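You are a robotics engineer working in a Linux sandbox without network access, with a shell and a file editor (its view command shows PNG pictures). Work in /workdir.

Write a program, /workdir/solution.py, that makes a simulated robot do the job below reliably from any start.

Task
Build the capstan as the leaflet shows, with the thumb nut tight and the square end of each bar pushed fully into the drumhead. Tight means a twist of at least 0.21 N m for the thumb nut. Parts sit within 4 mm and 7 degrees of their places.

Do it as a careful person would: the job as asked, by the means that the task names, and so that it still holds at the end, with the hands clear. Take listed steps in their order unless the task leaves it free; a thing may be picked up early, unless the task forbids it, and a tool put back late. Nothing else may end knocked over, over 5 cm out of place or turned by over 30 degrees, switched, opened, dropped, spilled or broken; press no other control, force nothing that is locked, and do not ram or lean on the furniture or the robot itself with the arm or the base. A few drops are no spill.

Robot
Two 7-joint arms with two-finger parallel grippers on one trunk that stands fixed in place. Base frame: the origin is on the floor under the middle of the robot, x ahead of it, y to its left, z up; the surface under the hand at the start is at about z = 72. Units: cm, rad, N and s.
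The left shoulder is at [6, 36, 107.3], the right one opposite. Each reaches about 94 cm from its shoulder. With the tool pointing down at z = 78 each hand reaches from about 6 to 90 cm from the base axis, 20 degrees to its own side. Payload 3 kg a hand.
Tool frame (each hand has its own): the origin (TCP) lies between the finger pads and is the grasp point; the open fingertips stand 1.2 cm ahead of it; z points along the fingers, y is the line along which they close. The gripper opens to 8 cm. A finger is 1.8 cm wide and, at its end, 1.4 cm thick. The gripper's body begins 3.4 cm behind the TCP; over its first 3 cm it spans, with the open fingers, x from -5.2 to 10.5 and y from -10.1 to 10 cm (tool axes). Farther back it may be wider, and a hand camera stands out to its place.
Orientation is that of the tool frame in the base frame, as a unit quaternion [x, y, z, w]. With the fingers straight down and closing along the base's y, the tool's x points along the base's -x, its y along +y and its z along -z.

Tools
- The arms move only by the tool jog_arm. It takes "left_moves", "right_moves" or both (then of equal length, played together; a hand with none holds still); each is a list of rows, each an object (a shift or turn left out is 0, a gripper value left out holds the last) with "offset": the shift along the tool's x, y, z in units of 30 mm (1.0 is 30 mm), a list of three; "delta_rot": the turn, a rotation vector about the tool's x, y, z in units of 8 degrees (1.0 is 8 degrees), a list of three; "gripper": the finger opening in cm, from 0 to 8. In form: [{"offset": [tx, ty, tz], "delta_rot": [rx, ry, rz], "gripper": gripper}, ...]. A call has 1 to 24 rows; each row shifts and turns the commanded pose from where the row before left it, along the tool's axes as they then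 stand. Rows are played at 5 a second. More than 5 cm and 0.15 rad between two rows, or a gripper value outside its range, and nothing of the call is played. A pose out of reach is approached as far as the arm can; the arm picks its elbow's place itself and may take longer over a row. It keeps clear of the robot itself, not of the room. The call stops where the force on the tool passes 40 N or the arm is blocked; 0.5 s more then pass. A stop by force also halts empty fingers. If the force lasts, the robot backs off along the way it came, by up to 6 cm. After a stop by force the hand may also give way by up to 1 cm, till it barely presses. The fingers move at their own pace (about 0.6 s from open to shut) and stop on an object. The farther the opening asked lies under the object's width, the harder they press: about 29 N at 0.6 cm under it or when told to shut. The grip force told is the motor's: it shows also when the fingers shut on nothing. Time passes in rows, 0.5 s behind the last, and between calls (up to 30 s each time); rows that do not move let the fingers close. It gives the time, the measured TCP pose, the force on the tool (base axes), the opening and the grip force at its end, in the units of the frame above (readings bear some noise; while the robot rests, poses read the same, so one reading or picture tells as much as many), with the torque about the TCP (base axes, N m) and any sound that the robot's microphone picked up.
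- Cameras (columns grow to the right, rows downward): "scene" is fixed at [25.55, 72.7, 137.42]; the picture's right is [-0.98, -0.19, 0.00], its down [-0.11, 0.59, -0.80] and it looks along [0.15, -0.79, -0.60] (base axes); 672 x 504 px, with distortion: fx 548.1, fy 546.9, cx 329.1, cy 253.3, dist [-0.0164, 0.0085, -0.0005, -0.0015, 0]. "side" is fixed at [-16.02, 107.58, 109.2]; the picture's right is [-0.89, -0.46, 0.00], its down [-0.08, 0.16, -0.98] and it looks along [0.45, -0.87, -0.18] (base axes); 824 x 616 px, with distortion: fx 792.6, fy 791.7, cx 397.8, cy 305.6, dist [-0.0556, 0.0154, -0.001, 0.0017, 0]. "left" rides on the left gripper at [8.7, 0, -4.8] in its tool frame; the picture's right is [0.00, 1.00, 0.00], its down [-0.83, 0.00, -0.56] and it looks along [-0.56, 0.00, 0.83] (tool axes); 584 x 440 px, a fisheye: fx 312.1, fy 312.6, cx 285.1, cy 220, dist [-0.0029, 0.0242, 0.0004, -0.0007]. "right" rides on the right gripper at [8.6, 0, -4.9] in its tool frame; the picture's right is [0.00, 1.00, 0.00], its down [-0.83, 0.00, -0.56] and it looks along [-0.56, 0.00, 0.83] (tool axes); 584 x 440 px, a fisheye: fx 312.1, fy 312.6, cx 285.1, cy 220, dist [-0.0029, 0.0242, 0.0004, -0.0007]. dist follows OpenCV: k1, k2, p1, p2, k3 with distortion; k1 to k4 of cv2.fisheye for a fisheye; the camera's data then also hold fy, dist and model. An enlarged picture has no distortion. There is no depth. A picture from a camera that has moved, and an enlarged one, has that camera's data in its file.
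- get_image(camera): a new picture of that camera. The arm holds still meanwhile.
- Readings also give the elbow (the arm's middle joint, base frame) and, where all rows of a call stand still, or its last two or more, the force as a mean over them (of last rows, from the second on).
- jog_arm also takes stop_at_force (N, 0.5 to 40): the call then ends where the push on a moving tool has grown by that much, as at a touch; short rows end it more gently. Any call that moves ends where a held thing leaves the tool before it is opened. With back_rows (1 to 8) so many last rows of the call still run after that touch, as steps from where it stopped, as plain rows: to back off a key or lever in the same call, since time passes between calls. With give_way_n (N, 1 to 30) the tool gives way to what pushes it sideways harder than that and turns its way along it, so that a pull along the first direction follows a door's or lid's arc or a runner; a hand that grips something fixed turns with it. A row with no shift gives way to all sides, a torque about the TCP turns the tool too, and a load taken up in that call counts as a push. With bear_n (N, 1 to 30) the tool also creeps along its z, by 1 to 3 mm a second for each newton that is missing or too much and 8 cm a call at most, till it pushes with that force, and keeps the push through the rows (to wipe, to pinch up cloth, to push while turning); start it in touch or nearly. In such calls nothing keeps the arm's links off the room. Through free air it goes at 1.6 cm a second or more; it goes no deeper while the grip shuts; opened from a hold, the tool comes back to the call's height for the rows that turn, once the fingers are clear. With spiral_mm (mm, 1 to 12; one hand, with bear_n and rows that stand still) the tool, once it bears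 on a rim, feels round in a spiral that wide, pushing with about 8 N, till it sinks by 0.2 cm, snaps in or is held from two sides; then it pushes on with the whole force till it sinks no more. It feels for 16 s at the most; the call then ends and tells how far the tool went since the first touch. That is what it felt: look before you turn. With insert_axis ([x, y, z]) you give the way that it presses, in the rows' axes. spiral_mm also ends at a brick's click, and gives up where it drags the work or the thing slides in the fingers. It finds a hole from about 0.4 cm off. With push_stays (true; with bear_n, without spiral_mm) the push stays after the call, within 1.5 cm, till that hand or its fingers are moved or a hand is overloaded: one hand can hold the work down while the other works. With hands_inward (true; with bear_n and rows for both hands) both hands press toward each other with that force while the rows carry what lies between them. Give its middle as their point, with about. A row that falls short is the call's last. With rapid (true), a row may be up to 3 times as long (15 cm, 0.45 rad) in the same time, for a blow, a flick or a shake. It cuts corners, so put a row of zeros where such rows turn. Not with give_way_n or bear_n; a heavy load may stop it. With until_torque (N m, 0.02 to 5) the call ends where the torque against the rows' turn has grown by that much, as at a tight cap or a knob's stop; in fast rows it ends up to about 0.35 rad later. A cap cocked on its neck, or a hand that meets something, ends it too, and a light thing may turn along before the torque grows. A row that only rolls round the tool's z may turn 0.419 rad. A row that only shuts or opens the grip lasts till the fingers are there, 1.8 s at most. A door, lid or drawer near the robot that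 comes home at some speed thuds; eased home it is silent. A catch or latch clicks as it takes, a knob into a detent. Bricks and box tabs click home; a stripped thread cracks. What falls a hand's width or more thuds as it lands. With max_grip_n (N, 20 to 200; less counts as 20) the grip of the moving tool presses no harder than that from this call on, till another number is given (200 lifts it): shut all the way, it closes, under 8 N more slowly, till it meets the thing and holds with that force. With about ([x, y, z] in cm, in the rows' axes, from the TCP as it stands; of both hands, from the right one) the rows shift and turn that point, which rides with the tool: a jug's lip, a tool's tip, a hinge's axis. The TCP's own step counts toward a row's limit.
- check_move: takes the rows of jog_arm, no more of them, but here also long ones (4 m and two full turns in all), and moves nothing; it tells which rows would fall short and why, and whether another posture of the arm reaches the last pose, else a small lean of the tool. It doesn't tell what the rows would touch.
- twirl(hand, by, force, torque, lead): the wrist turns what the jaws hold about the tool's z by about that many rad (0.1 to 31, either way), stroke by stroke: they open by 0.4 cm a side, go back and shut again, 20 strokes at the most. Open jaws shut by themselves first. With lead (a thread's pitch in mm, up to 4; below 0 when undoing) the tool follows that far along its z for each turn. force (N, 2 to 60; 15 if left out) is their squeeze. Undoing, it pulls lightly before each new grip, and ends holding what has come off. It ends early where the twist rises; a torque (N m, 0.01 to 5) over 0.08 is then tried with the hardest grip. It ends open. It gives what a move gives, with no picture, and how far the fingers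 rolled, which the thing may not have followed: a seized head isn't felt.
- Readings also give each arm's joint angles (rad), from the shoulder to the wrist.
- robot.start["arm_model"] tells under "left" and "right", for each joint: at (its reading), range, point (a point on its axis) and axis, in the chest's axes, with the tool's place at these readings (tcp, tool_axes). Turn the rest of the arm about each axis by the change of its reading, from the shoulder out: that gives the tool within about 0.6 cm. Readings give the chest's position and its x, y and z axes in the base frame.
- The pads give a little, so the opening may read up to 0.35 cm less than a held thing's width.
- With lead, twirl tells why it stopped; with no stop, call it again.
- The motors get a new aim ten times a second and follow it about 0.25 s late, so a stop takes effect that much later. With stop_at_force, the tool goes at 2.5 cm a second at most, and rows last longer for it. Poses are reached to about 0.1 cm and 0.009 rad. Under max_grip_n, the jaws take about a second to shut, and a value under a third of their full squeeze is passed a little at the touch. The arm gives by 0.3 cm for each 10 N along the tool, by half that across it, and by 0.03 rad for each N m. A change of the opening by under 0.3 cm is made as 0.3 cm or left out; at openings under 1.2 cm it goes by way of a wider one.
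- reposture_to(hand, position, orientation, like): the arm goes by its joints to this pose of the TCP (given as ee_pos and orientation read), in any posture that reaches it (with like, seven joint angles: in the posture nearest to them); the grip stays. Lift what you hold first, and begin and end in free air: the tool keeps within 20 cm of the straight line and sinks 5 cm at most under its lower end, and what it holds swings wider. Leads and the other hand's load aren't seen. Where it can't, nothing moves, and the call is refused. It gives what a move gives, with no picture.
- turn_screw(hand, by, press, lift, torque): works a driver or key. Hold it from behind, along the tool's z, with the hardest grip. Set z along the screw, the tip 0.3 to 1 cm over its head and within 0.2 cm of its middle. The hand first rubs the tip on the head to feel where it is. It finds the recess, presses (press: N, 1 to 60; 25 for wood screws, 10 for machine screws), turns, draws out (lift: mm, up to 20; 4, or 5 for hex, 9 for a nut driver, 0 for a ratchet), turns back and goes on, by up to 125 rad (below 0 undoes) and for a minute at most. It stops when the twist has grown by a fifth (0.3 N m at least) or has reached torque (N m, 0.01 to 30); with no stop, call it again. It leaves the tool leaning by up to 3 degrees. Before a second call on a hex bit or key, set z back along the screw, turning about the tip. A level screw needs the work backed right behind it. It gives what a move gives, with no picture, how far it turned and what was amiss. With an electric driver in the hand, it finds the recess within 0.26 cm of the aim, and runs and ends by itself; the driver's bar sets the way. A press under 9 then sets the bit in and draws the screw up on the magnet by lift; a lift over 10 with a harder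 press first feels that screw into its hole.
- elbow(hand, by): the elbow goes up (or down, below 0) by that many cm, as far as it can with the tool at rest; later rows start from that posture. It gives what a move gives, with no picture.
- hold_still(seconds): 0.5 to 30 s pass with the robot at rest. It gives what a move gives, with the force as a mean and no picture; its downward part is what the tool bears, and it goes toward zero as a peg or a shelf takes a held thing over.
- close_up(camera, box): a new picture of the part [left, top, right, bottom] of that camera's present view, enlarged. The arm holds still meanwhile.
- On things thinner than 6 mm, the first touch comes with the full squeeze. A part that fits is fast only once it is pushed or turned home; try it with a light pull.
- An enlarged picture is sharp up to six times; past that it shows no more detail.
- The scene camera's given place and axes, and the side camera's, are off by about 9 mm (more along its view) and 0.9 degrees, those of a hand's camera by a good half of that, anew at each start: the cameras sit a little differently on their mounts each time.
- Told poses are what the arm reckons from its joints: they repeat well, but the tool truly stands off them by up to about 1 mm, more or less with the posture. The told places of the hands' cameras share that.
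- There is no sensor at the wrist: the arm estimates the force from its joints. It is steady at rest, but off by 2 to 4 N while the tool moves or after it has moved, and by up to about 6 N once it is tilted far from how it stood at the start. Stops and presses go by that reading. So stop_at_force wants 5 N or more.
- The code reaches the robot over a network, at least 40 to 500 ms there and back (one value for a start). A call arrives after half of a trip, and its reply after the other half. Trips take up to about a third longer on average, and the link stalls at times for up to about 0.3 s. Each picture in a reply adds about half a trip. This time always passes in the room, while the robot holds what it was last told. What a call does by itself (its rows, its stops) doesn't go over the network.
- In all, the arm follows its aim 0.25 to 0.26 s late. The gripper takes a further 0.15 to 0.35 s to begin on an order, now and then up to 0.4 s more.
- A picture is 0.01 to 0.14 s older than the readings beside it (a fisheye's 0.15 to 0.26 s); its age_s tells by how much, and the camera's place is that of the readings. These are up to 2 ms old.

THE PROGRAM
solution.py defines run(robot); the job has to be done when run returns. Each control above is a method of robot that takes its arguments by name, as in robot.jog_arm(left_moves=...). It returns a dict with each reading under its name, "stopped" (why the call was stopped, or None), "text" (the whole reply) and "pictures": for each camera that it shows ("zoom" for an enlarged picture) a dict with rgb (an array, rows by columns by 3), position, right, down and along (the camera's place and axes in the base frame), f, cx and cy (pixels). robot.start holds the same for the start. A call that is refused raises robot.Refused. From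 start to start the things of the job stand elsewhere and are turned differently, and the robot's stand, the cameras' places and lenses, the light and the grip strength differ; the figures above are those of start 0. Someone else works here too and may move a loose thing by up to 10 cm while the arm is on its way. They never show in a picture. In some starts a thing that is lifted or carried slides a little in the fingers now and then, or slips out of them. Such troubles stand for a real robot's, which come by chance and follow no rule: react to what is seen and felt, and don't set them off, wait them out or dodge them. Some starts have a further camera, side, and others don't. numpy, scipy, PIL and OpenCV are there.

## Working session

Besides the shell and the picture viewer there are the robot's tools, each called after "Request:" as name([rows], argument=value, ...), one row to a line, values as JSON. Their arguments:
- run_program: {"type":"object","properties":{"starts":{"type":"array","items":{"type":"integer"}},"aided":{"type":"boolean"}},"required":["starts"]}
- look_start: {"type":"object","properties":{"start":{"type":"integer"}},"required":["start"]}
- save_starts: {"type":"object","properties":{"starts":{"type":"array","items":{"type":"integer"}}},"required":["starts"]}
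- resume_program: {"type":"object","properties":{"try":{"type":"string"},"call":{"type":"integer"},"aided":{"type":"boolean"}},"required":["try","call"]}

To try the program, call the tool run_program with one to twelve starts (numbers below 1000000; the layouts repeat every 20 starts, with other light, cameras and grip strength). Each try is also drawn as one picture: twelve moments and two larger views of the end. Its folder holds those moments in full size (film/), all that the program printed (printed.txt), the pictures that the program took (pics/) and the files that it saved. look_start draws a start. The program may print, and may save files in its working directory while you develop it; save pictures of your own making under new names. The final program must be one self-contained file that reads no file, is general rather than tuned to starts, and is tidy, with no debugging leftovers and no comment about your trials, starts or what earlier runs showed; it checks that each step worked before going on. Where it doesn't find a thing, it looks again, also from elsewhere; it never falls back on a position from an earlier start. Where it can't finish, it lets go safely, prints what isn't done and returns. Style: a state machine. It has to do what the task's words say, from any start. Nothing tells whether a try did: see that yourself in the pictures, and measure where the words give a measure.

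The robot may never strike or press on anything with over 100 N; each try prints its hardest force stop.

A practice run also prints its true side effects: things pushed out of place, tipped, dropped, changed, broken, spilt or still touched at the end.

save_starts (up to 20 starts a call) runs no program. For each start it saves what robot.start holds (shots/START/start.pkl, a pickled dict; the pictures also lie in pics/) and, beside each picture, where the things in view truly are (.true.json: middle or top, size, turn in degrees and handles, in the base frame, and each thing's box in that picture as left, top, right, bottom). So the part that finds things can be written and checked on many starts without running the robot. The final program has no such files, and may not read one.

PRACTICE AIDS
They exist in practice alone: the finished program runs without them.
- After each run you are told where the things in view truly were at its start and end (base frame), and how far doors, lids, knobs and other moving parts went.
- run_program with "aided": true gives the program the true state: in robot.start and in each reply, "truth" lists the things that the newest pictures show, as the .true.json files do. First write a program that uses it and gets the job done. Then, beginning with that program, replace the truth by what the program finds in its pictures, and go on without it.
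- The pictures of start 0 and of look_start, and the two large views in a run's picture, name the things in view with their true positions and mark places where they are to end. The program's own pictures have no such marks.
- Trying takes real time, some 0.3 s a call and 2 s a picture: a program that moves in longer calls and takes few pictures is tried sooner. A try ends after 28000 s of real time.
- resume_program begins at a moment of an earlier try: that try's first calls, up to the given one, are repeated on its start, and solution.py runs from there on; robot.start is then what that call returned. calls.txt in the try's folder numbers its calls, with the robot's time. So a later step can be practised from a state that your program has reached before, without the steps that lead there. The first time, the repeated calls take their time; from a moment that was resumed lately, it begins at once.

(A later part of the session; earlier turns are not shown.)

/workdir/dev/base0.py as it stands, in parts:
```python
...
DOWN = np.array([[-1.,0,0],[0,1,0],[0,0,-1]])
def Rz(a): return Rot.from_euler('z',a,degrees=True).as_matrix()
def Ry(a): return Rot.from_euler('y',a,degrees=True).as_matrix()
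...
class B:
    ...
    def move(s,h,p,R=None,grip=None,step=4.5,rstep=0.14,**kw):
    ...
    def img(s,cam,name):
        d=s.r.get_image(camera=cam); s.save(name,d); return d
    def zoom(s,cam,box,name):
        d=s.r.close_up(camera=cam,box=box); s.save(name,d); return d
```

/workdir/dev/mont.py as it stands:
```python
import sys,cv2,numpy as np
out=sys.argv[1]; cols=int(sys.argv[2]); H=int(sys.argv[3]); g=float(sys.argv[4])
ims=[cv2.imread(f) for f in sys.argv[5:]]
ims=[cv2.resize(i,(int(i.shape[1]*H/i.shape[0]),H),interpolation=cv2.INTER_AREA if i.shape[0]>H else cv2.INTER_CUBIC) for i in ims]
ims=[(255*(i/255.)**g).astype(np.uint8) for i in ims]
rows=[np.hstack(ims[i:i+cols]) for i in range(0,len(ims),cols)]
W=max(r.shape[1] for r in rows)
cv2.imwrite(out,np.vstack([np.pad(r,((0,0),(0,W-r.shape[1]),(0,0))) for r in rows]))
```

View /workdir/m1.png

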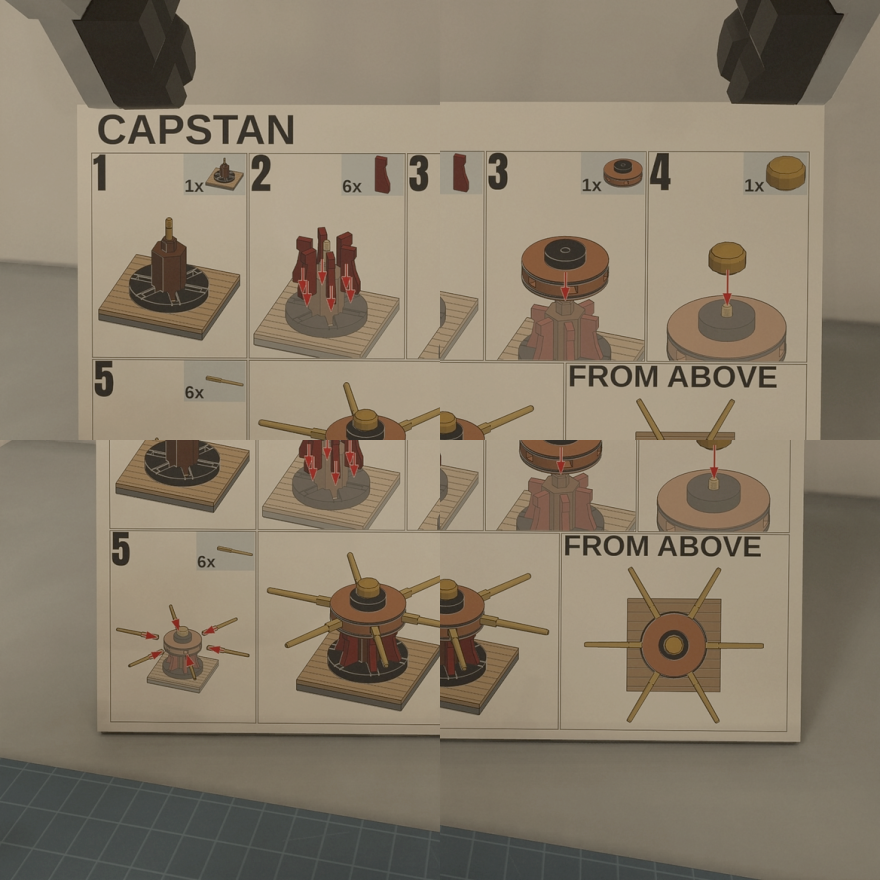

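View /workdir/m2.png

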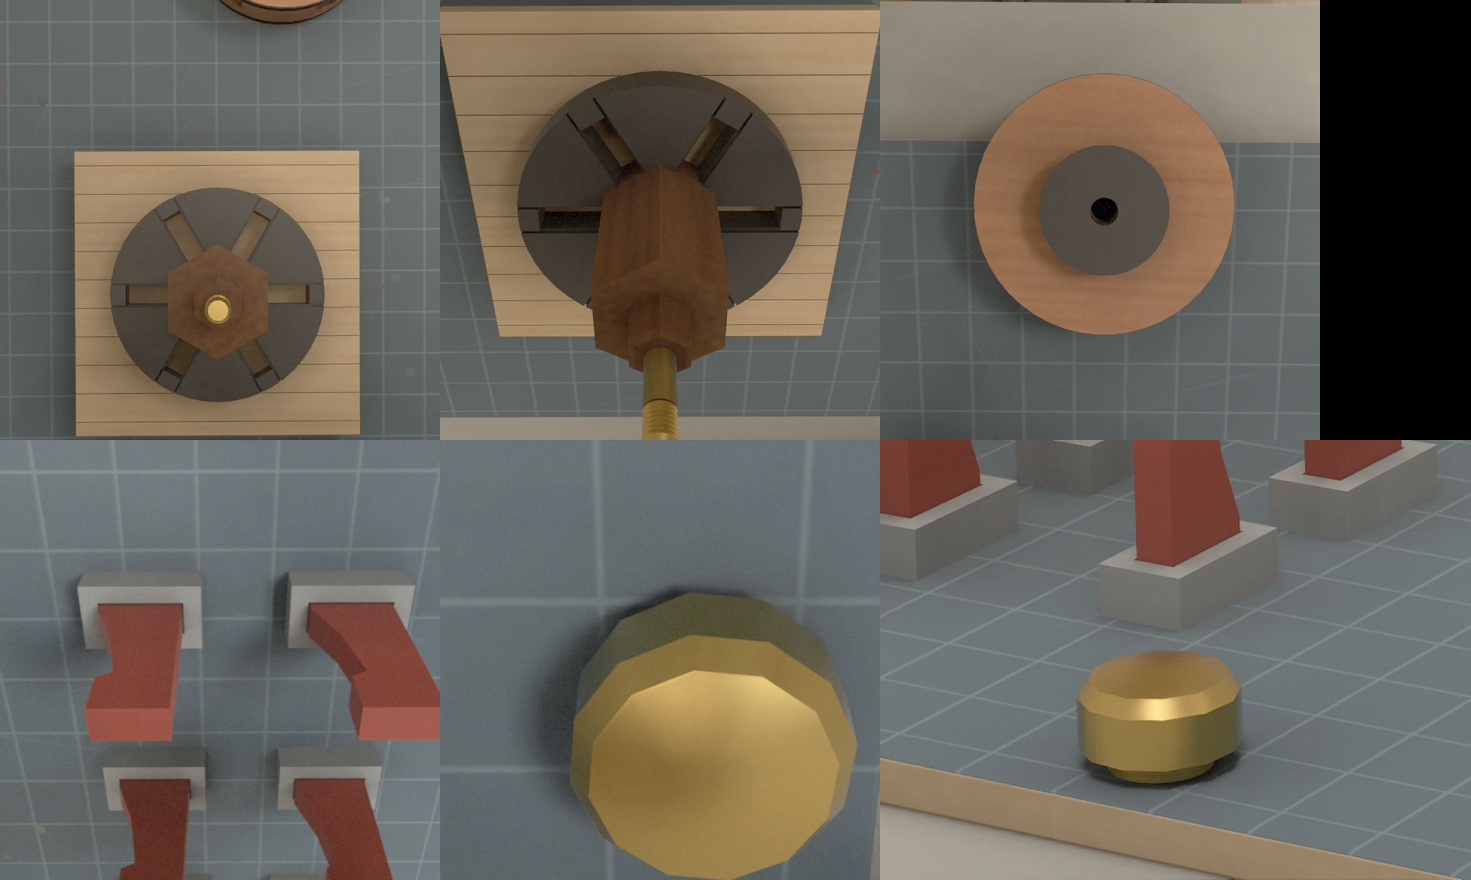

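View /workdir/m3.png

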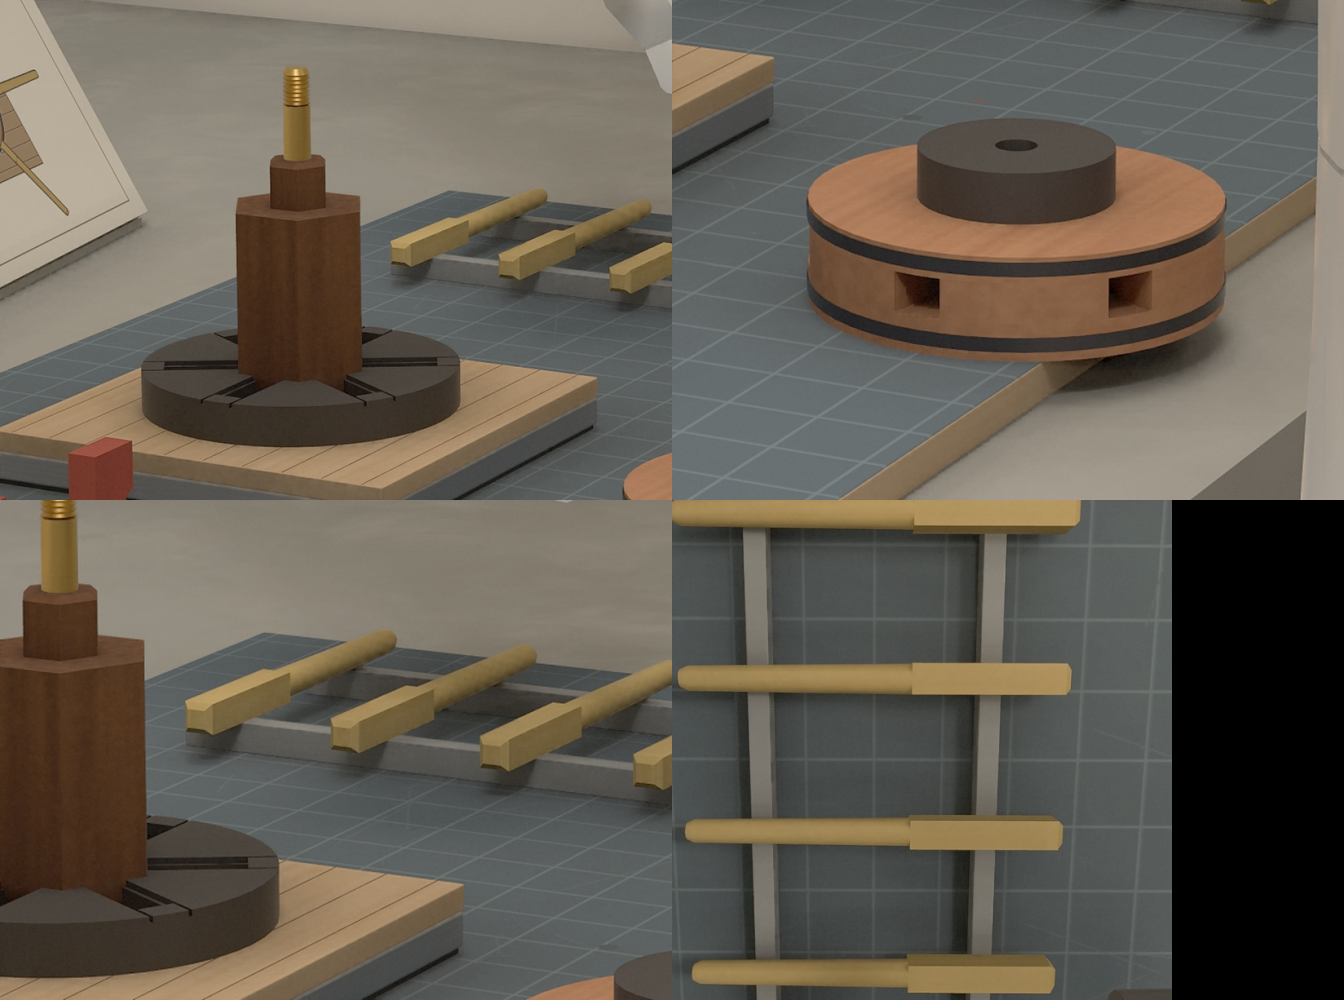

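```bash
cd /workdir; python3 - <<'EOF'
import pickle,numpy as np
from scipy.spatial.transform import Rotation as Rot
np.set_printoptions(precision=3,suppress=True,linewidth=200)
for s in range(0,20,3):
    d=pickle.load(open(f'shots/{s}/start.pkl','rb'))
    for h in ['left','right']:
        c=d['pictures'][h]; R=Rot.from_quat(d[h+'_orientation']).as_matrix()
        print(s,h,R.T@(c['position']-d[h+'_ee_pos']),R.T@c['along'],R.T@c['right'],c['f'],c['fy'],c['cx'],c['cy'],c['dist'],c['rgb'].shape)
for n in ['leaf0','leaf3','topz','barsz','nutz','nut_side']:
    z=pickle.load(open(f'runs/003_start0/{n}.pkl','rb'))['pictures']['zoom']
    print(n,{k:(v if k!='rgb' else v.shape) for k,v in z.items()})
print(pickle.load(open(f'runs/003_start0/topz.pkl','rb'))['text'])
EOF
cat dev/base0.py - > solution.py <<'EOF'
def proj(c,P):
    q=np.array([c['right'],c['down'],c['along']])@(np.array(P)-c['position'])
    if c.get('model')=='fisheye':
        r=np.hypot(q[0],q[1]); th=np.arctan2(r,q[2]); 
        return np.array([c['cx']+c['f']*th*q[0]/r,c['cy']+c['f']*th*q[1]/r])
    return np.array([c['cx']+c['f']*q[0]/q[2],c['cy']+c['f']*q[1]/q[2]])
def run(robot):
    b=B(robot)
    side=robot.start['pictures']['side']
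    b.move('right',[40,-40,105],DOWN)
    for k,yaw in enumerate([27,-63]):
        b.move('left',[48,22,100],Rz(yaw)@DOWN,grip=8 if k==0 else 0.8)
        u=proj(side,[48,22,106])
        b.zoom('side',[int(u[0]-110),int(u[1]-80),int(u[0]+110),int(u[1]+80)],f'hand{k}')
        u=proj(side,[48,22,102])
        b.zoom('side',[int(u[0]-60),int(u[1]-45),int(u[0]+60),int(u[1]+45)],f'finger{k}')
    b.move('left',[48,22,100],Rz(27)@DOWN,grip=0.8)
    u=proj(side,[48,22,102])
    b.zoom('side',[int(u[0]-60),int(u[1]-45),int(u[0]+60),int(u[1]+45)],f'finger2')
    b.move('left',[48,22,100],DOWN,grip=8)
    C=np.array([49,0,75.])
    i=0
    for yaw,tilt,dist in [(0,0,22),(0,30,22),(0,-10,25),(-60,0,22),(-120,0,22),(-120,25,22),(-60,15,30),(60,0,22),(120,0,22),(120,25,22),(60,15,30),(0,15,30)]:
        R=Rz(yaw)@Ry(tilt)@DOWN
        p=C-R@(np.array([8.7,0,-4.8])+dist*np.array([-.56,0,.83]))
        p[2]=max(p[2],89)
        b.move('left',p,R)
        d=b.img('left',f'cal{i}')
        u=proj(d['pictures']['left'],C); w=3000/dist
        b.zoom('left',[int(u[0]-w),int(max(0,u[1]-w)),int(u[0]+w),int(u[1]+w)],f'cal{i}z')
        i+=1
EOF
```

```text
0 left [ 8.74  0.17 -4.84] [-0.562  0.002  0.827] [ 0.001  1.    -0.001] 312.1 312.6 285.1 220.0 [-0.003  0.024  0.    -0.001] (440, 584, 3)
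0 right [ 8.7   0.05 -4.85] [-0.562  0.001  0.827] [ 0.002  1.    -0.001] 312.1 312.6 285.1 220.0 [-0.003  0.024  0.    -0.001] (440, 584, 3)
3 left [ 8.49  0.08 -4.94] [-0.563  0.001  0.827] [ 0.001  1.    -0.001] 312.1 312.6 285.1 220.0 [-0.003  0.024  0.    -0.001] (440, 584, 3)
3 right [ 8.57   0.113 -4.89 ] [-0.562  0.002  0.827] [ 0.001  1.    -0.001] 312.1 312.6 285.1 220.0 [-0.003  0.024  0.    -0.001] (440, 584, 3)
6 left [ 8.57 -0.16 -4.92] [-0.563  0.     0.827] [0.001 1.    0.   ] 312.1 312.6 285.1 220.0 [-0.003  0.024  0.    -0.001] (440, 584, 3)
6 right [ 8.52 -0.05 -4.88] [-0.564  0.     0.826] [0.001 1.    0.   ] 312.1 312.6 285.1 220.0 [-0.003  0.024  0.    -0.001] (440, 584, 3)
9 left [ 8.71   0.087 -4.923] [-0.564  0.     0.826] [ 0.  1. -0.] 312.1 312.6 285.1 220.0 [-0.003  0.024  0.    -0.001] (440, 584, 3)
9 right [ 8.68 -0.02 -4.88] [-0.563 -0.     0.826] [-0.  1.  0.] 312.1 312.6 285.1 220.0 [-0.003  0.024  0.    -0.001] (440, 584, 3)
12 left [ 8.62  0.09 -4.9 ] [-0.563  0.002  0.827] [ 0.001  1.    -0.001] 312.1 312.6 285.1 220.0 [-0.003  0.024  0.    -0.001] (440, 584, 3)
12 right [ 8.67  0.03 -4.88] [-0.563  0.001  0.827] [ 0.001  1.    -0.001] 312.1 312.6 285.1 220.0 [-0.003  0.024  0.    -0.001] (440, 584, 3)
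15 left [ 8.469  0.088 -4.923] [-0.562  0.     0.827] [0.001 1.    0.   ] 312.1 312.6 285.1 220.0 [-0.003  0.024  0.    -0.001] (440, 584, 3)
15 right [ 8.59   0.097 -4.9  ] [-0.561 -0.     0.828] [-0.001  1.    -0.   ] 312.1 312.6 285.1 220.0 [-0.003  0.024  0.    -0.001] (440, 584, 3)
18 left [ 8.54  -0.113 -4.91 ] [-0.562 -0.002  0.827] [-0.001  1.     0.001] 312.1 312.6 285.1 220.0 [-0.003  0.024  0.    -0.001] (440, 584, 3)
18 right [ 8.52  0.01 -4.89] [-0.562 -0.001  0.827] [0.001 1.    0.001] 312.1 312.6 285.1 220.0 [-0.003  0.024  0.    -0.001] (440, 584, 3)
leaf0 {'position': array([ 46.1 ,  -9.49, 106.77]), 'right': array([-0.16 ,  0.987,  0.001]), 'down': array([0.507, 0.082, 0.858]), 'along': array([ 0.847,  0.138, -0.514]), 'f': 746.5, 'cx': 518.4, 'cy': 540.4, 'age_s': 0.228, 'rgb': (584, 584, 3)}
leaf3 {'position': array([ 46.1 ,  -9.49, 106.77]), 'right': array([-0.16 ,  0.987,  0.001]), 'down': array([0.508, 0.082, 0.858]), 'along': array([ 0.847,  0.138, -0.514]), 'f': 773.9, 'cx': 38.9, 'cy': 186.5, 'age_s': 0.243, 'rgb': (584, 584, 3)}
topz {'position': array([ 47.54,  -0.04, 102.74]), 'right': array([0.002, 1.   , 0.007]), 'down': array([ 1.   , -0.002,  0.006]), 'along': array([ 0.006,  0.006, -1.   ]), 'f': 834.7, 'cx': 292.2, 'cy': 353.5, 'age_s': 0.22, 'rgb': (584, 584, 3)}
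barsz {'position': array([ 40.23, -23.97,  90.07]), 'right': array([-0.007,  1.   ,  0.002]), 'down': array([0.987, 0.006, 0.159]), 'along': array([ 0.159,  0.003, -0.987]), 'f': 701.7, 'cx': 238.3, 'cy': 341.9, 'age_s': 0.217, 'rgb': (584, 584, 3)}
nutz {'position': array([31.32, 31.21, 84.85]), 'right': array([ 0.001,  1.   , -0.001]), 'down': array([0.829, 0.   , 0.56 ]), 'along': array([ 0.56 , -0.002, -0.829]), 'f': 1766.4, 'cx': 292.6, 'cy': 467.8, 'age_s': 0.193, 'rgb': (584, 584, 3)}
nut_side {'position': array([-16.02, 107.58, 109.2 ]), 'right': array([-0.888, -0.459,  0.   ]), 'down': array([-0.083,  0.16 , -0.984]), 'along': array([ 0.452, -0.874, -0.18 ]), 'f': 7996.2, 'cx': 1504.7, 'cy': -1158.9, 'age_s': 0.066, 'rgb': (613, 824, 3)}
2.67 times; it has an f, cx and cy of its own
```

Request:
run_program(starts=[0])

```text
start 0: the program ran to its end; ended at 47 s after 46 calls; force stops 0; side effects: none; picture: runs/004_start0/film.png
truly, at the start (base frame, cm): capstan whelp middle [55.5, 18.5, 75.8], turned -90.0 degrees; capstan whelp middle [55.5, 24.0, 75.8], turned -90.0 degrees; capstan whelp middle [49.5, 18.5, 75.8], turned -90.0 degrees; capstan whelp middle [49.5, 24.0, 75.8], turned -90.0 degrees; capstan whelp middle [43.5, 18.5, 75.8], turned -90.0 degrees; capstan whelp middle [43.5, 24.0, 75.8], turned -90.0 degrees; drumhead middle [31.8, 3.1, 74.5], turned 87.0 degrees; capstan bar middle [56.5, -24.0, 74.1], turned -90.0 degrees; capstan bar middle [52.3, -24.0, 74.1], turned -90.0 degrees; capstan bar middle [48.1, -24.0, 74.1], turned -90.0 degrees; capstan bar middle [43.9, -24.0, 74.1], turned -90.0 degrees; capstan bar middle [39.7, -24.0, 74.1], turned -90.0 degrees; capstan bar middle [35.5, -24.0,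 74.1], turned -90.0 degrees; thumb nut middle [39.1, 31.1, 73.8], turned -21.0 degrees; capstan barrel middle [49.0, 0.0, 78.7], turned -90.0 degrees; capstan leaflet middle [78.0, -4.0, 85.3], turned -81.0 degrees
truly, at the end (base frame, cm): capstan whelp middle [55.5, 18.5, 75.8], turned -90.0 degrees; capstan whelp middle [55.5, 24.0, 75.8], turned -90.0 degrees; capstan whelp middle [49.5, 18.5, 75.8], turned -90.0 degrees; capstan whelp middle [49.5, 24.0, 75.8], turned -90.0 degrees; capstan whelp middle [43.5, 18.5, 75.8], turned -90.0 degrees; capstan whelp middle [43.5, 24.0, 75.8], turned -90.0 degrees; drumhead middle [31.8, 3.1, 74.5], turned 87.0 degrees; capstan bar middle [56.5, -24.0, 74.1], turned -90.0 degrees; capstan bar middle [52.3, -24.0, 74.1], turned -90.0 degrees; capstan bar middle [48.1, -24.0, 74.1], turned -90.0 degrees; capstan bar middle [43.9, -24.0, 74.1], turned -90.0 degrees; capstan bar middle [39.7, -24.0, 74.1], turned -90.0 degrees; capstan bar middle [35.5, -24.0, 74.1], turned -90.0 degrees; thumb nut middle [39.1, 31.1, 73.8], turned -21.0 degrees; capstan barrel middle [49.0, 0.0, 78.7], turned -90.0 degrees; capstan board middle [46.0, 0.0, 72.9], turned -90.0 degrees
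move right [ 40. -40. 105.] err [-0.01 -0.04 -0.02] [ 0.11 -0.11  0.11] F [0.4, -0.3, 0.0] M [0.09, 0.11, 0.22] w 8.01 t 1.6 None []
move left [ 48.  22. 100.] err [ 0.   -0.01  0.  ] [-0.   -0.47  0.18] F [-1.2, 0.3, -3.4] M [-0.03, -0.17, -0.05] w 8.01 t 3.2 None []
move left [ 48.  22. 100.] err [ 0.03 -0.04  0.  ] [ 0.02  0.26 -0.76] F [-1.7, 0.9, -3.6] M [-0.08, -0.37, 0.03] w 0.86 t 6.8 None []
move left [ 48.  22. 100.] err [ 0.05  0.   -0.02] [-0.08 -0.14  0.66] F [-1.5, 1.3, -2.9] M [-0.13, -0.3, 0.07] w 0.86 t 10.3 None []
move left [ 48.  22. 100.] err [-0.01 -0.06  0.05] [ 0.23  0.46 -0.23] F [-2.3, 1.4, -4.2] M [-0.08, -0.23, 0.01] w 7.94 t 12.0 None []
move left [45.38  0.   89.  ] err [0.1  0.08 0.07] [-0.11 -0.11  0.11] F [-1.9, 2.2, -4.4] M [-0.29, -0.28, 0.08] w 7.94 t 14.6 None []
move left [52.59  0.   89.  ] err [-0.095 -0.03  -0.02 ] [ 0.03 -0.09  0.11] F [-0.6, 1.8, -2.4] M [-0.05, 0.04, 0.0] w 7.94 t 17.3 None []
move left [41.01  0.   89.79] err [ 0.129  0.03  -0.037] [ 0.  -0.1  0. ] F [-2.5, 0.6, -3.9] M [-0.11, -0.36, -0.04] w 7.94 t 20.2 None []
move left [47.19  3.14 89.  ] err [-0.01  -0.075 -0.04 ] [-0.1   0.06 -0.41] F [-1.3, 0.8, -5.0] M [-0.2, -0.32, 0.11] w 7.94 t 23.0 None []
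move left [50.81  3.14 89.  ] err [0.    0.015 0.05 ] [0.14 0.21 0.26] F [-0.6, 2.0, -0.6] M [-0.29, -0.12, -0.01] w 7.94 t 25.8 None []
move left [47.8  -2.09 89.  ] err [-0.076  0.115 -0.01 ] [ 0.09 -0.42 -0.06] F [-2.4, 0.4, -2.3] M [-0.02, -0.35, -0.2] w 7.94 t 28.5 None []
move left [47.69  2.27 96.51] err [ 0.081  0.01  -0.052] [-0.42  0.21  0.2 ] F [-2.2, 1.9, -2.9] M [-0.14, -0.31, -0.05] w 7.94 t 31.2 None []
move left [47.19 -3.14 89.  ] err [-0.11   0.035  0.02 ] [ 0.35  0.07 -0.16] F [-1.0, 1.9, -3.0] M [-0.15, -0.17, 0.02] w 7.94 t 35.7 None []
move left [50.81 -3.14 89.  ] err [ 0.07  -0.125  0.05 ] [-0.21 -0.14 -0.1 ] F [-2.0, 2.9, -2.5] M [-0.27, -0.34, -0.11] w 7.94 t 38.6 None []
move left [47.8   2.09 89.  ] err [ 0.014  0.135 -0.02 ] [-0.21  0.04 -0.04] F [-0.8, 3.3, -2.7] M [-0.32, -0.3, -0.05] w 7.94 t 40.5 None []
move left [47.69 -2.27 96.51] err [ 0.001 -0.02  -0.052] [ 0.19 -0.03 -0.  ] F [-2.0, 1.7, -2.1] M [-0.18, -0.18, -0.04] w 7.94 t 43.3 None []
move left [46.38  0.   96.51] err [-0.038 -0.06   0.018] [-0.11  0.06  0.01] F [-0.5, 0.3, -2.3] M [-0.01, -0.04, 0.03] w 7.94 t 46.2 None []
```

```bash
cd /workdir/runs/004_start0; python3 ../../dev/mont.py /workdir/m1.png 2 480 0.7 hand0_zoom.png hand1_zoom.png finger2_zoom.png finger1_zoom.png;  python3 ../../dev/mont.py /workdir/m2.png 4 330 0.7 $(for i in 0 1 2 3 4 5 6 7 8 9 10 11; do echo cal${i}z_zoom.png; done)
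```

```text
(no output)
```

View /workdir/m1.png

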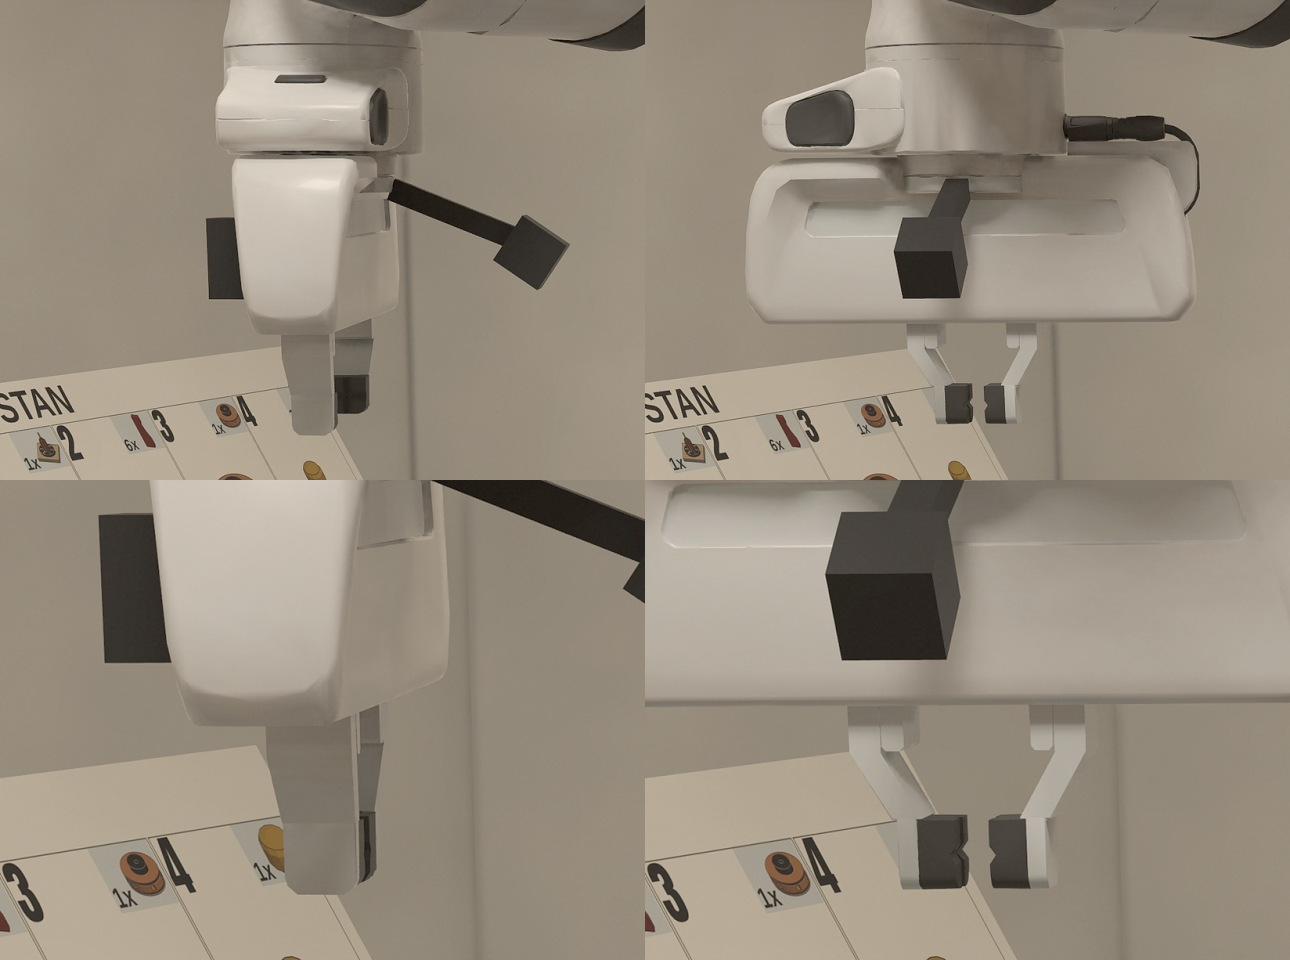

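View /workdir/m2.png

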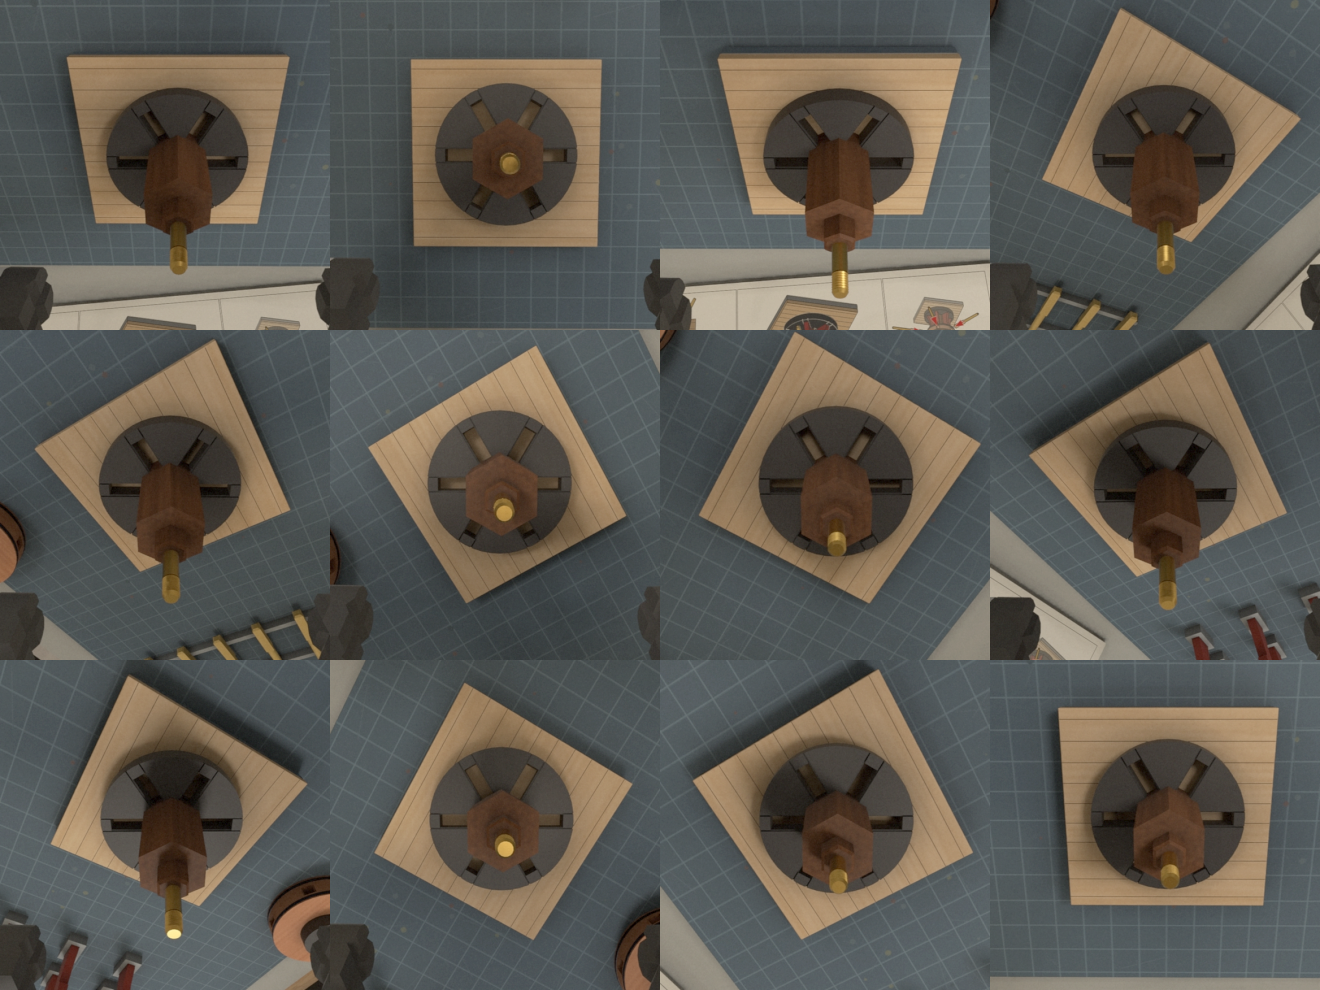

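```bash
mkdir -p /workdir/src; cd /workdir; cat > src/a_geometry.py <<'EOF'
import cv2
import numpy as np
from scipy import ndimage
from scipy.spatial import ConvexHull
from scipy.spatial.transform import Rotation

# ----------------------------------------------------------------------------
# Poses (4 x 4 matrices, cm) and cameras
# ----------------------------------------------------------------------------

X, Y, Z = np.eye(3)


def pose(position=(0, 0, 0), rotation=None):
    matrix = np.eye(4)
    matrix[:3, 3] = position
    if rotation is not None:
        matrix[:3, :3] = rotation
    return matrix


def shift(x=0.0, y=0.0, z=0.0):
    return pose((x, y, z))


def turn(axis, degrees):
    return pose(rotation=Rotation.from_rotvec(np.radians(degrees) * axis).as_matrix())


def twist(step):
    """The pose given by a shift (cm) and a rotation vector (rad)."""
    return pose(step[:3], Rotation.from_rotvec(step[3:]).as_matrix())


def untwist(matrix):
    return np.r_[matrix[:3, 3], Rotation.from_matrix(matrix[:3, :3]).as_rotvec()]


def inverse(matrix):
    return pose(-matrix[:3, :3].T @ matrix[:3, 3], matrix[:3, :3].T)


def carry(matrix, points):
    return np.asarray(points, float) @ matrix[:3, :3].T + matrix[:3, 3]


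def unit(vectors):
    vectors = np.asarray(vectors, float)
    return vectors / np.maximum(np.linalg.norm(vectors, axis=-1, keepdims=True), 1e-12)


def wrap(degrees, period=360.0):
    return (degrees + period / 2) % period - period / 2


def heading(vector):
    return np.degrees(np.arctan2(vector[1], vector[0]))


def angle_between(a, b):
    return np.degrees(np.arccos(np.clip(unit(a) @ unit(b), -1, 1)))


def frame(position, z_axis, x_hint):
    """A pose with the given z axis and its x axis as near to x_hint as may be."""
    z_axis = unit(z_axis)
    y_axis = unit(np.cross(z_axis, x_hint))
    return pose(position, np.column_stack([np.cross(y_axis, z_axis), y_axis, z_axis]))


class View:
    """A picture with its lens and the place of its camera."""

    def __init__(self, picture, mount_error=np.eye(4)):
        self.rgb = np.asarray(picture["rgb"], np.float32)
        self.height, self.width = self.rgb.shape[:2]
        axes = np.column_stack([picture["right"], picture["down"], picture["along"]])
        self.told = pose(picture["position"], Rotation.from_matrix(axes).as_matrix())
        self.pose = self.told @ mount_error
        self.focal = np.array([picture["f"], picture.get("fy", picture["f"])], float)
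        self.centre = np.array([picture["cx"], picture["cy"]], float)
        self.fisheye = picture.get("model") == "fisheye"
        self.dist = np.array(picture.get("dist", np.zeros(5)), float)
        self.smooth = cv2.GaussianBlur(self.rgb, (0, 0), 0.8)

    @property
    def eye(self):
        return self.pose[:3, 3]

    def lens(self, q):
        """Pixels of points given in the camera's own frame."""
        k = self.dist
        if self.fisheye:
            r = np.maximum(np.hypot(q[..., 0], q[..., 1]), 1e-9)
            a = np.arctan2(r, q[..., 2])
            bent = a * (1 + k[0] * a**2 + k[1] * a**4 + k[2] * a**6 + k[3] * a**8)
            return q[..., :2] * (bent / r)[..., None] * self.focal + self.centre
        flat = q[..., :2] / np.maximum(q[..., 2:], 1e-3)
        if k.any():
            x, y = flat[..., 0], flat[..., 1]
            r2 = np.minimum(x * x + y * y, 2.0)
            gain = 1 + k[0] * r2 + k[1] * r2**2 + k[4] * r2**3
            flat = np.stack([x * gain + 2 * k[2] * x * y + k[3] * (r2 + 2 * x * x),
                             y * gain + 2 * k[3] * x * y + k[2] * (r2 + 2 * y * y)], -1)
        return flat * self.focal + self.centre

    def project(self, points):
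        return self.lens(carry(inverse(self.pose), points))

    def rays(self, pixels):
        """Unit directions in the base frame through the given pixels."""
        pixels = np.asarray(pixels, float)
        flat = (pixels - self.centre) / self.focal
        for _ in range(8 if self.dist.any() else 1):
            if self.fisheye:
                a = np.linalg.norm(flat, axis=-1, keepdims=True)
                q = np.concatenate([flat * np.sinc(a / np.pi), np.cos(a)], -1)
            else:
                q = np.concatenate([flat, np.ones_like(flat[..., :1])], -1)
            flat = flat + (pixels - self.lens(q)) / self.focal
        return unit(q) @ self.pose[:3, :3].T

    def on_level(self, pixels, z):
        """Where the rays through the pixels meet the level plane at height z."""
        rays = self.rays(pixels)
        return self.eye + rays * ((z - self.eye[2]) / np.minimum(rays[..., 2:], -1e-3))

    def shows(self, pixels, margin=2):
        return ((pixels[..., 0] >= margin) & (pixels[..., 0] < self.width - margin)
                & (pixels[..., 1] >= margin) & (pixels[..., 1] < self.height - margin))

    def colours(self, pixels):
        flat = pixels.reshape(-1, 2).T[::-1]
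        planes = [ndimage.map_coordinates(self.smooth[..., c], flat, order=1, mode="nearest")
                  for c in range(3)]
        return np.stack(planes, -1).reshape(pixels.shape[:-1] + (3,))


# ----------------------------------------------------------------------------
# Shapes: unions of convex solids
# ----------------------------------------------------------------------------

class Solid:
    """A convex solid of one material."""

    def __init__(self, points, material):
        self.points = np.asarray(points, float)
        self.material = material
        hull = ConvexHull(self.points)
        self.planes, face = np.unique(np.round(hull.equations, 5) + 0.0, axis=0, return_inverse=True)
        face = face.ravel()
        edges = [(*np.delete(corners, k), face[i], face[j])
                 for i, (corners, neighbours) in enumerate(zip(hull.simplices, hull.neighbors))
                 for k, j in enumerate(neighbours) if j > i and face[i] != face[j]]
        self.edges = np.array(edges)
        self.middle = self.points.mean(0)
        self.radius = np.linalg.norm(self.points - self.middle, axis=1).max()

    def hit(self, eye, rays):
        """Distance along each ray to the solid; inf where it misses."""
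        result = np.full(len(rays), np.inf)
        offset = self.middle - eye
        near = offset @ offset - (rays @ offset) ** 2 < self.radius**2
        if near.any():
            slope = rays[near] @ self.planes[:, :3].T
            gap = self.planes[:, :3] @ eye + self.planes[:, 3]
            reach = -gap / np.where(np.abs(slope) < 1e-9, 1e-9, slope)
            enter = np.where(slope <= -1e-9, reach, -np.inf).max(1)
            leave = np.where(slope > -1e-9, reach, np.inf).min(1)
            result[near] = np.where((enter < leave) & (enter > 0), enter, np.inf)
        return result

    def outline(self, eye, spacing):
        """Points on the solid's outline as seen from eye, and their tangents."""
        front = self.planes[:, :3] @ eye + self.planes[:, 3] > 0
        rim = self.edges[front[self.edges[:, 2]] != front[self.edges[:, 3]]]
        start = self.points[rim[:, 0]]
        span = self.points[rim[:, 1]] - start
        seen = np.linalg.norm(np.cross(span, unit(start - eye)), axis=1)
        ends = np.cumsum(seen)
        marks = np.arange(spacing / 2, ends[-1], spacing) if len(rim) else np.zeros(0)
        which = np.searchsorted(ends, marks)
        share = 1 - (ends[which] - marks) / seen[which]
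        return start[which] + span[which] * share[:, None], unit(span[which])


def box(xs, ys, zs, material):
    return Solid([(x, y, z) for x in xs for y in ys for z in zs], material)


def lathe(profile, material, sides=48, phase=0.0, place=np.eye(4)):
    """A convex solid round the z axis from (radius, height) pairs."""
    angles = np.radians(phase + np.arange(sides) * 360 / sides)
    points = [(r * np.cos(a), r * np.sin(a), z) for r, z in profile for a in angles]
    return Solid(carry(place, points), material)


def slab(profile, thickness, material):
    """A convex plate in the x-z plane from its (x, z) corners."""
    return Solid([(x, y, z) for x, z in profile for y in (-thickness / 2, thickness / 2)], material)


class Body:
    """A shape at a pose."""

    def __init__(self, shape, place):
        self.shape, self.pose = shape, place

    @property
    def position(self):
        return self.pose[:3, 3]


def cast(bodies, eye, rays):
    """Distance to, material of and index of the first body on each ray."""
    distance = np.full(len(rays), np.inf)
    material = np.full(len(rays), "mat", object)
    owner = np.full(len(rays), -1)
    for index, body in enumerate(bodies):
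        own_eye, own_rays = carry(inverse(body.pose), eye), rays @ body.pose[:3, :3]
        for solid in body.shape:
            reach = solid.hit(own_eye, own_rays)
            nearer = reach < distance
            distance[nearer], material[nearer], owner[nearer] = reach[nearer], solid.material, index
    return distance, material, owner
EOF
cat > dev/dv.py <<'EOF'
import sys,glob,pickle,json,os
import numpy as np,cv2
np.set_printoptions(precision=3,suppress=True,linewidth=200)
for f in sorted(glob.glob('/workdir/src/[a-y]_*.py')): exec(compile(open(f).read(),f,'exec'))
def load(path,err=np.eye(4)):
    d=pickle.load(open(path,'rb')); v=View(list(d['pictures'].values())[0],err); v.reply=d; return v
def loadpic(png,err=np.eye(4)):
    c=json.load(open(png[:-4]+'.json')); c['rgb']=cv2.imread(png)[:,:,::-1]; return View(c,err)
def bright(v,g=0.65,k=1):
    im=(255*(v.rgb[:,:,::-1]/255.)**g).astype(np.uint8).copy()
    return cv2.resize(im,None,fx=k,fy=k,interpolation=cv2.INTER_CUBIC) if k!=1 else im
def dots(im,px,col,k=1,r=0):
    for u in np.atleast_2d(px):
        if np.all(np.abs(u)<1e4): cv2.circle(im,(int(((u[0]+.5)*k-.5)*8),int(((u[1]+.5)*k-.5)*8)),max(4,r*8),col,-1,cv2.LINE_AA,3)
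def overlay(v,bodies,k=1,im=None,col=(0,255,0),sp=6):
    if im is None: im=bright(v,k=k)
    for b in bodies:
        e=carry(inverse(b.pose),v.eye)
        for s in b.shape:
            p,t=s.outline(e,sp*np.linalg.norm(e-s.middle)/v.focal[0])
            if not len(p): continue
            P=carry(b.pose,p); d=np.linalg.norm(P-v.eye,axis=1)
            ok=cast(bodies,v.eye,unit(P-v.eye))[0]>d-0.1
            dots(im,v.project(P[ok]),col,k)
    return im
def tile(ims,cols,path=None,H=None):
    if H: ims=[cv2.resize(i,(int(i.shape[1]*H/i.shape[0]),H),interpolation=cv2.INTER_AREA) for i in ims]
    h=max(i.shape[0] for i in ims); ims=[np.pad(i,((0,h-i.shape[0]),(0,0),(0,0))) for i in ims]
    rows=[np.hstack(ims[i:i+cols]) for i in range(0,len(ims),cols)]
    W=max(r.shape[1] for r in rows)
    out=np.vstack([np.pad(r,((0,0),(0,W-r.shape[1]),(0,0))) for r in rows])
    cv2.imwrite(path or '/workdir/m1.png',out)
def truth(s):
    th={}
    for f in glob.glob(f'/workdir/shots/{s}/pics/*.true.json'):
        for t in json.load(open(f))['things']: th[(t['name'],tuple(t['centre']))]=t
    return list(th.values())
EOF
cat > dev/t1.py <<'EOF'
from dv import *
def show(name,path,pts):
    im=cv2.imread(path)[:,:,::-1].astype(float)
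    for n,(x,y) in pts.items():
        c=im[y-3:y+4,x-3:x+4].mean((0,1)); print(name,n,c.round(0),im[y-3:y+4,x-3:x+4].std((0,1)).round(1))
k=584/440
P=lambda x,y:(int(x*k),int(y*k))
r='/workdir/runs/003_start0/'
show('top',r+'topz_zoom.png',dict(mat=P(60,90),plate=P(100,185),disc=P(217,215),hex=P(185,290),stud=P(217,310),slot=P(150,294)))
show('b2',r+'barrel2z_zoom.png',dict(mat=P(20,300),plate=P(60,60),disc=P(220,110),hex=P(190,220),stud=P(220,375)))
show('drum',r+'drumz_zoom.png',dict(mat=P(60,300),table=P(60,80),drum=P(224,300),hub=P(224,250)))
show('w',r+'w2z_zoom.png',dict(mat=P(60,70),holder=P(190,190),top=P(130,285),side=P(150,220)))
show('n',r+'nutz_zoom.png',dict(mat=P(60,70),top=P(230,350),top2=P(310,260),side=P(280,175)))
show('bar',r+'barsz_zoom.png',dict(mat=(150,150),sq=(400,208),rd=(200,208),rail=(100,150)))
show('pad','/workdir/runs/004_start0/cal0_left.png',dict(pad=(155,340),finger=(110,380)))
im=cv2.imread(r+'topz_zoom.png')[:,:,::-1]
print(im[240:243,92:106].mean(0).T.round())
im=cv2.imread(r+'w2z_zoom.png')[:,:,::-1]
print(im[375:378,108:124].mean(0).T.round())
EOF
cd dev; python3 t1.py
```

```text
top mat [45. 50. 48.] [0.7 0.8 0.7]
top plate [127.  94.  59.] [1.1 1.  1. ]
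top disc [41. 36. 29.] [0.9 0.9 0.9]
top hex [45. 25. 13.] [1.8 1.2 1.2]
top stud [185. 130.  46.] [1.9 1.6 1. ]
top slot [39. 26. 14.] [1.1 1.  1.2]
b2 mat [37. 40. 38.] [0.8 1.  0.9]
b2 plate [96. 71. 45.] [1.1 1.1 1.2]
b2 disc [22. 18. 14.] [0.9 1.  0.9]
b2 hex [28. 13.  5.] [1.2 1.  0.9]
b2 stud [45. 29.  7.] [1.6 1.1 1. ]
drum mat [35. 39. 39.] [0.8 1.1 1. ]
drum table [80. 73. 60.] [0.8 0.8 1. ]
drum drum [98. 57. 33.] [1.1 1.  1.1]
drum hub [33. 29. 23.] [0.8 0.9 0.8]
w mat [57. 65. 69.] [1.6 1.7 1.7]
w holder [91. 89. 84.] [3.2 3.4 3.3]
w top [105.  35.  25.] [1.7 1.7 1.9]
w side [73. 22. 17.] [1.7 1.5 1.7]
n mat [50. 57. 60.] [1.5 1.7 1.6]
n top [78. 53. 16.] [1.6 1.7 1.9]
n top2 [172. 129.  53.] [2.9 2.5 1.9]
n side [32. 30. 14.] [1.6 1.9 1.5]
bar mat [34. 37. 35.] [3.3 3.6 3.3]
bar sq [131.  97.  47.] [1.  1.1 1. ]
bar rd [125.  93.  44.] [3.  2.8 2.1]
bar rail [80. 76. 66.] [1.2 1.3 1.1]
pad pad [36. 32. 27.] [5.9 5.3 4.9]
pad finger [104.  99.  88.] [1.7 1.8 1.7]
[[ 30.  30.  30.  30.  30.  29.  52. 109. 124. 121. 122. 122. 123. 123.]
 [ 32.  32.  31.  32.  31.  25.  38.  85.  93.  89.  89.  89.  89.  90.]
 [ 29.  29.  29.  29.  28.  19.  24.  61.  61.  55.  55.  55.  55.  56.]]
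[[ 47.  48.  44.  43.  44.  46.  54.  73.  89. 100. 101. 100. 102. 101. 101. 100.]
 [ 52.  53.  50.  49.  51.  49.  47.  46.  41.  37.  34.  32.  35.  35.  34.  33.]
 [ 54.  55.  52.  51.  53.  51.  47.  44.  35.  29.  26.  25.  24.  25.  25.  24.]]
```

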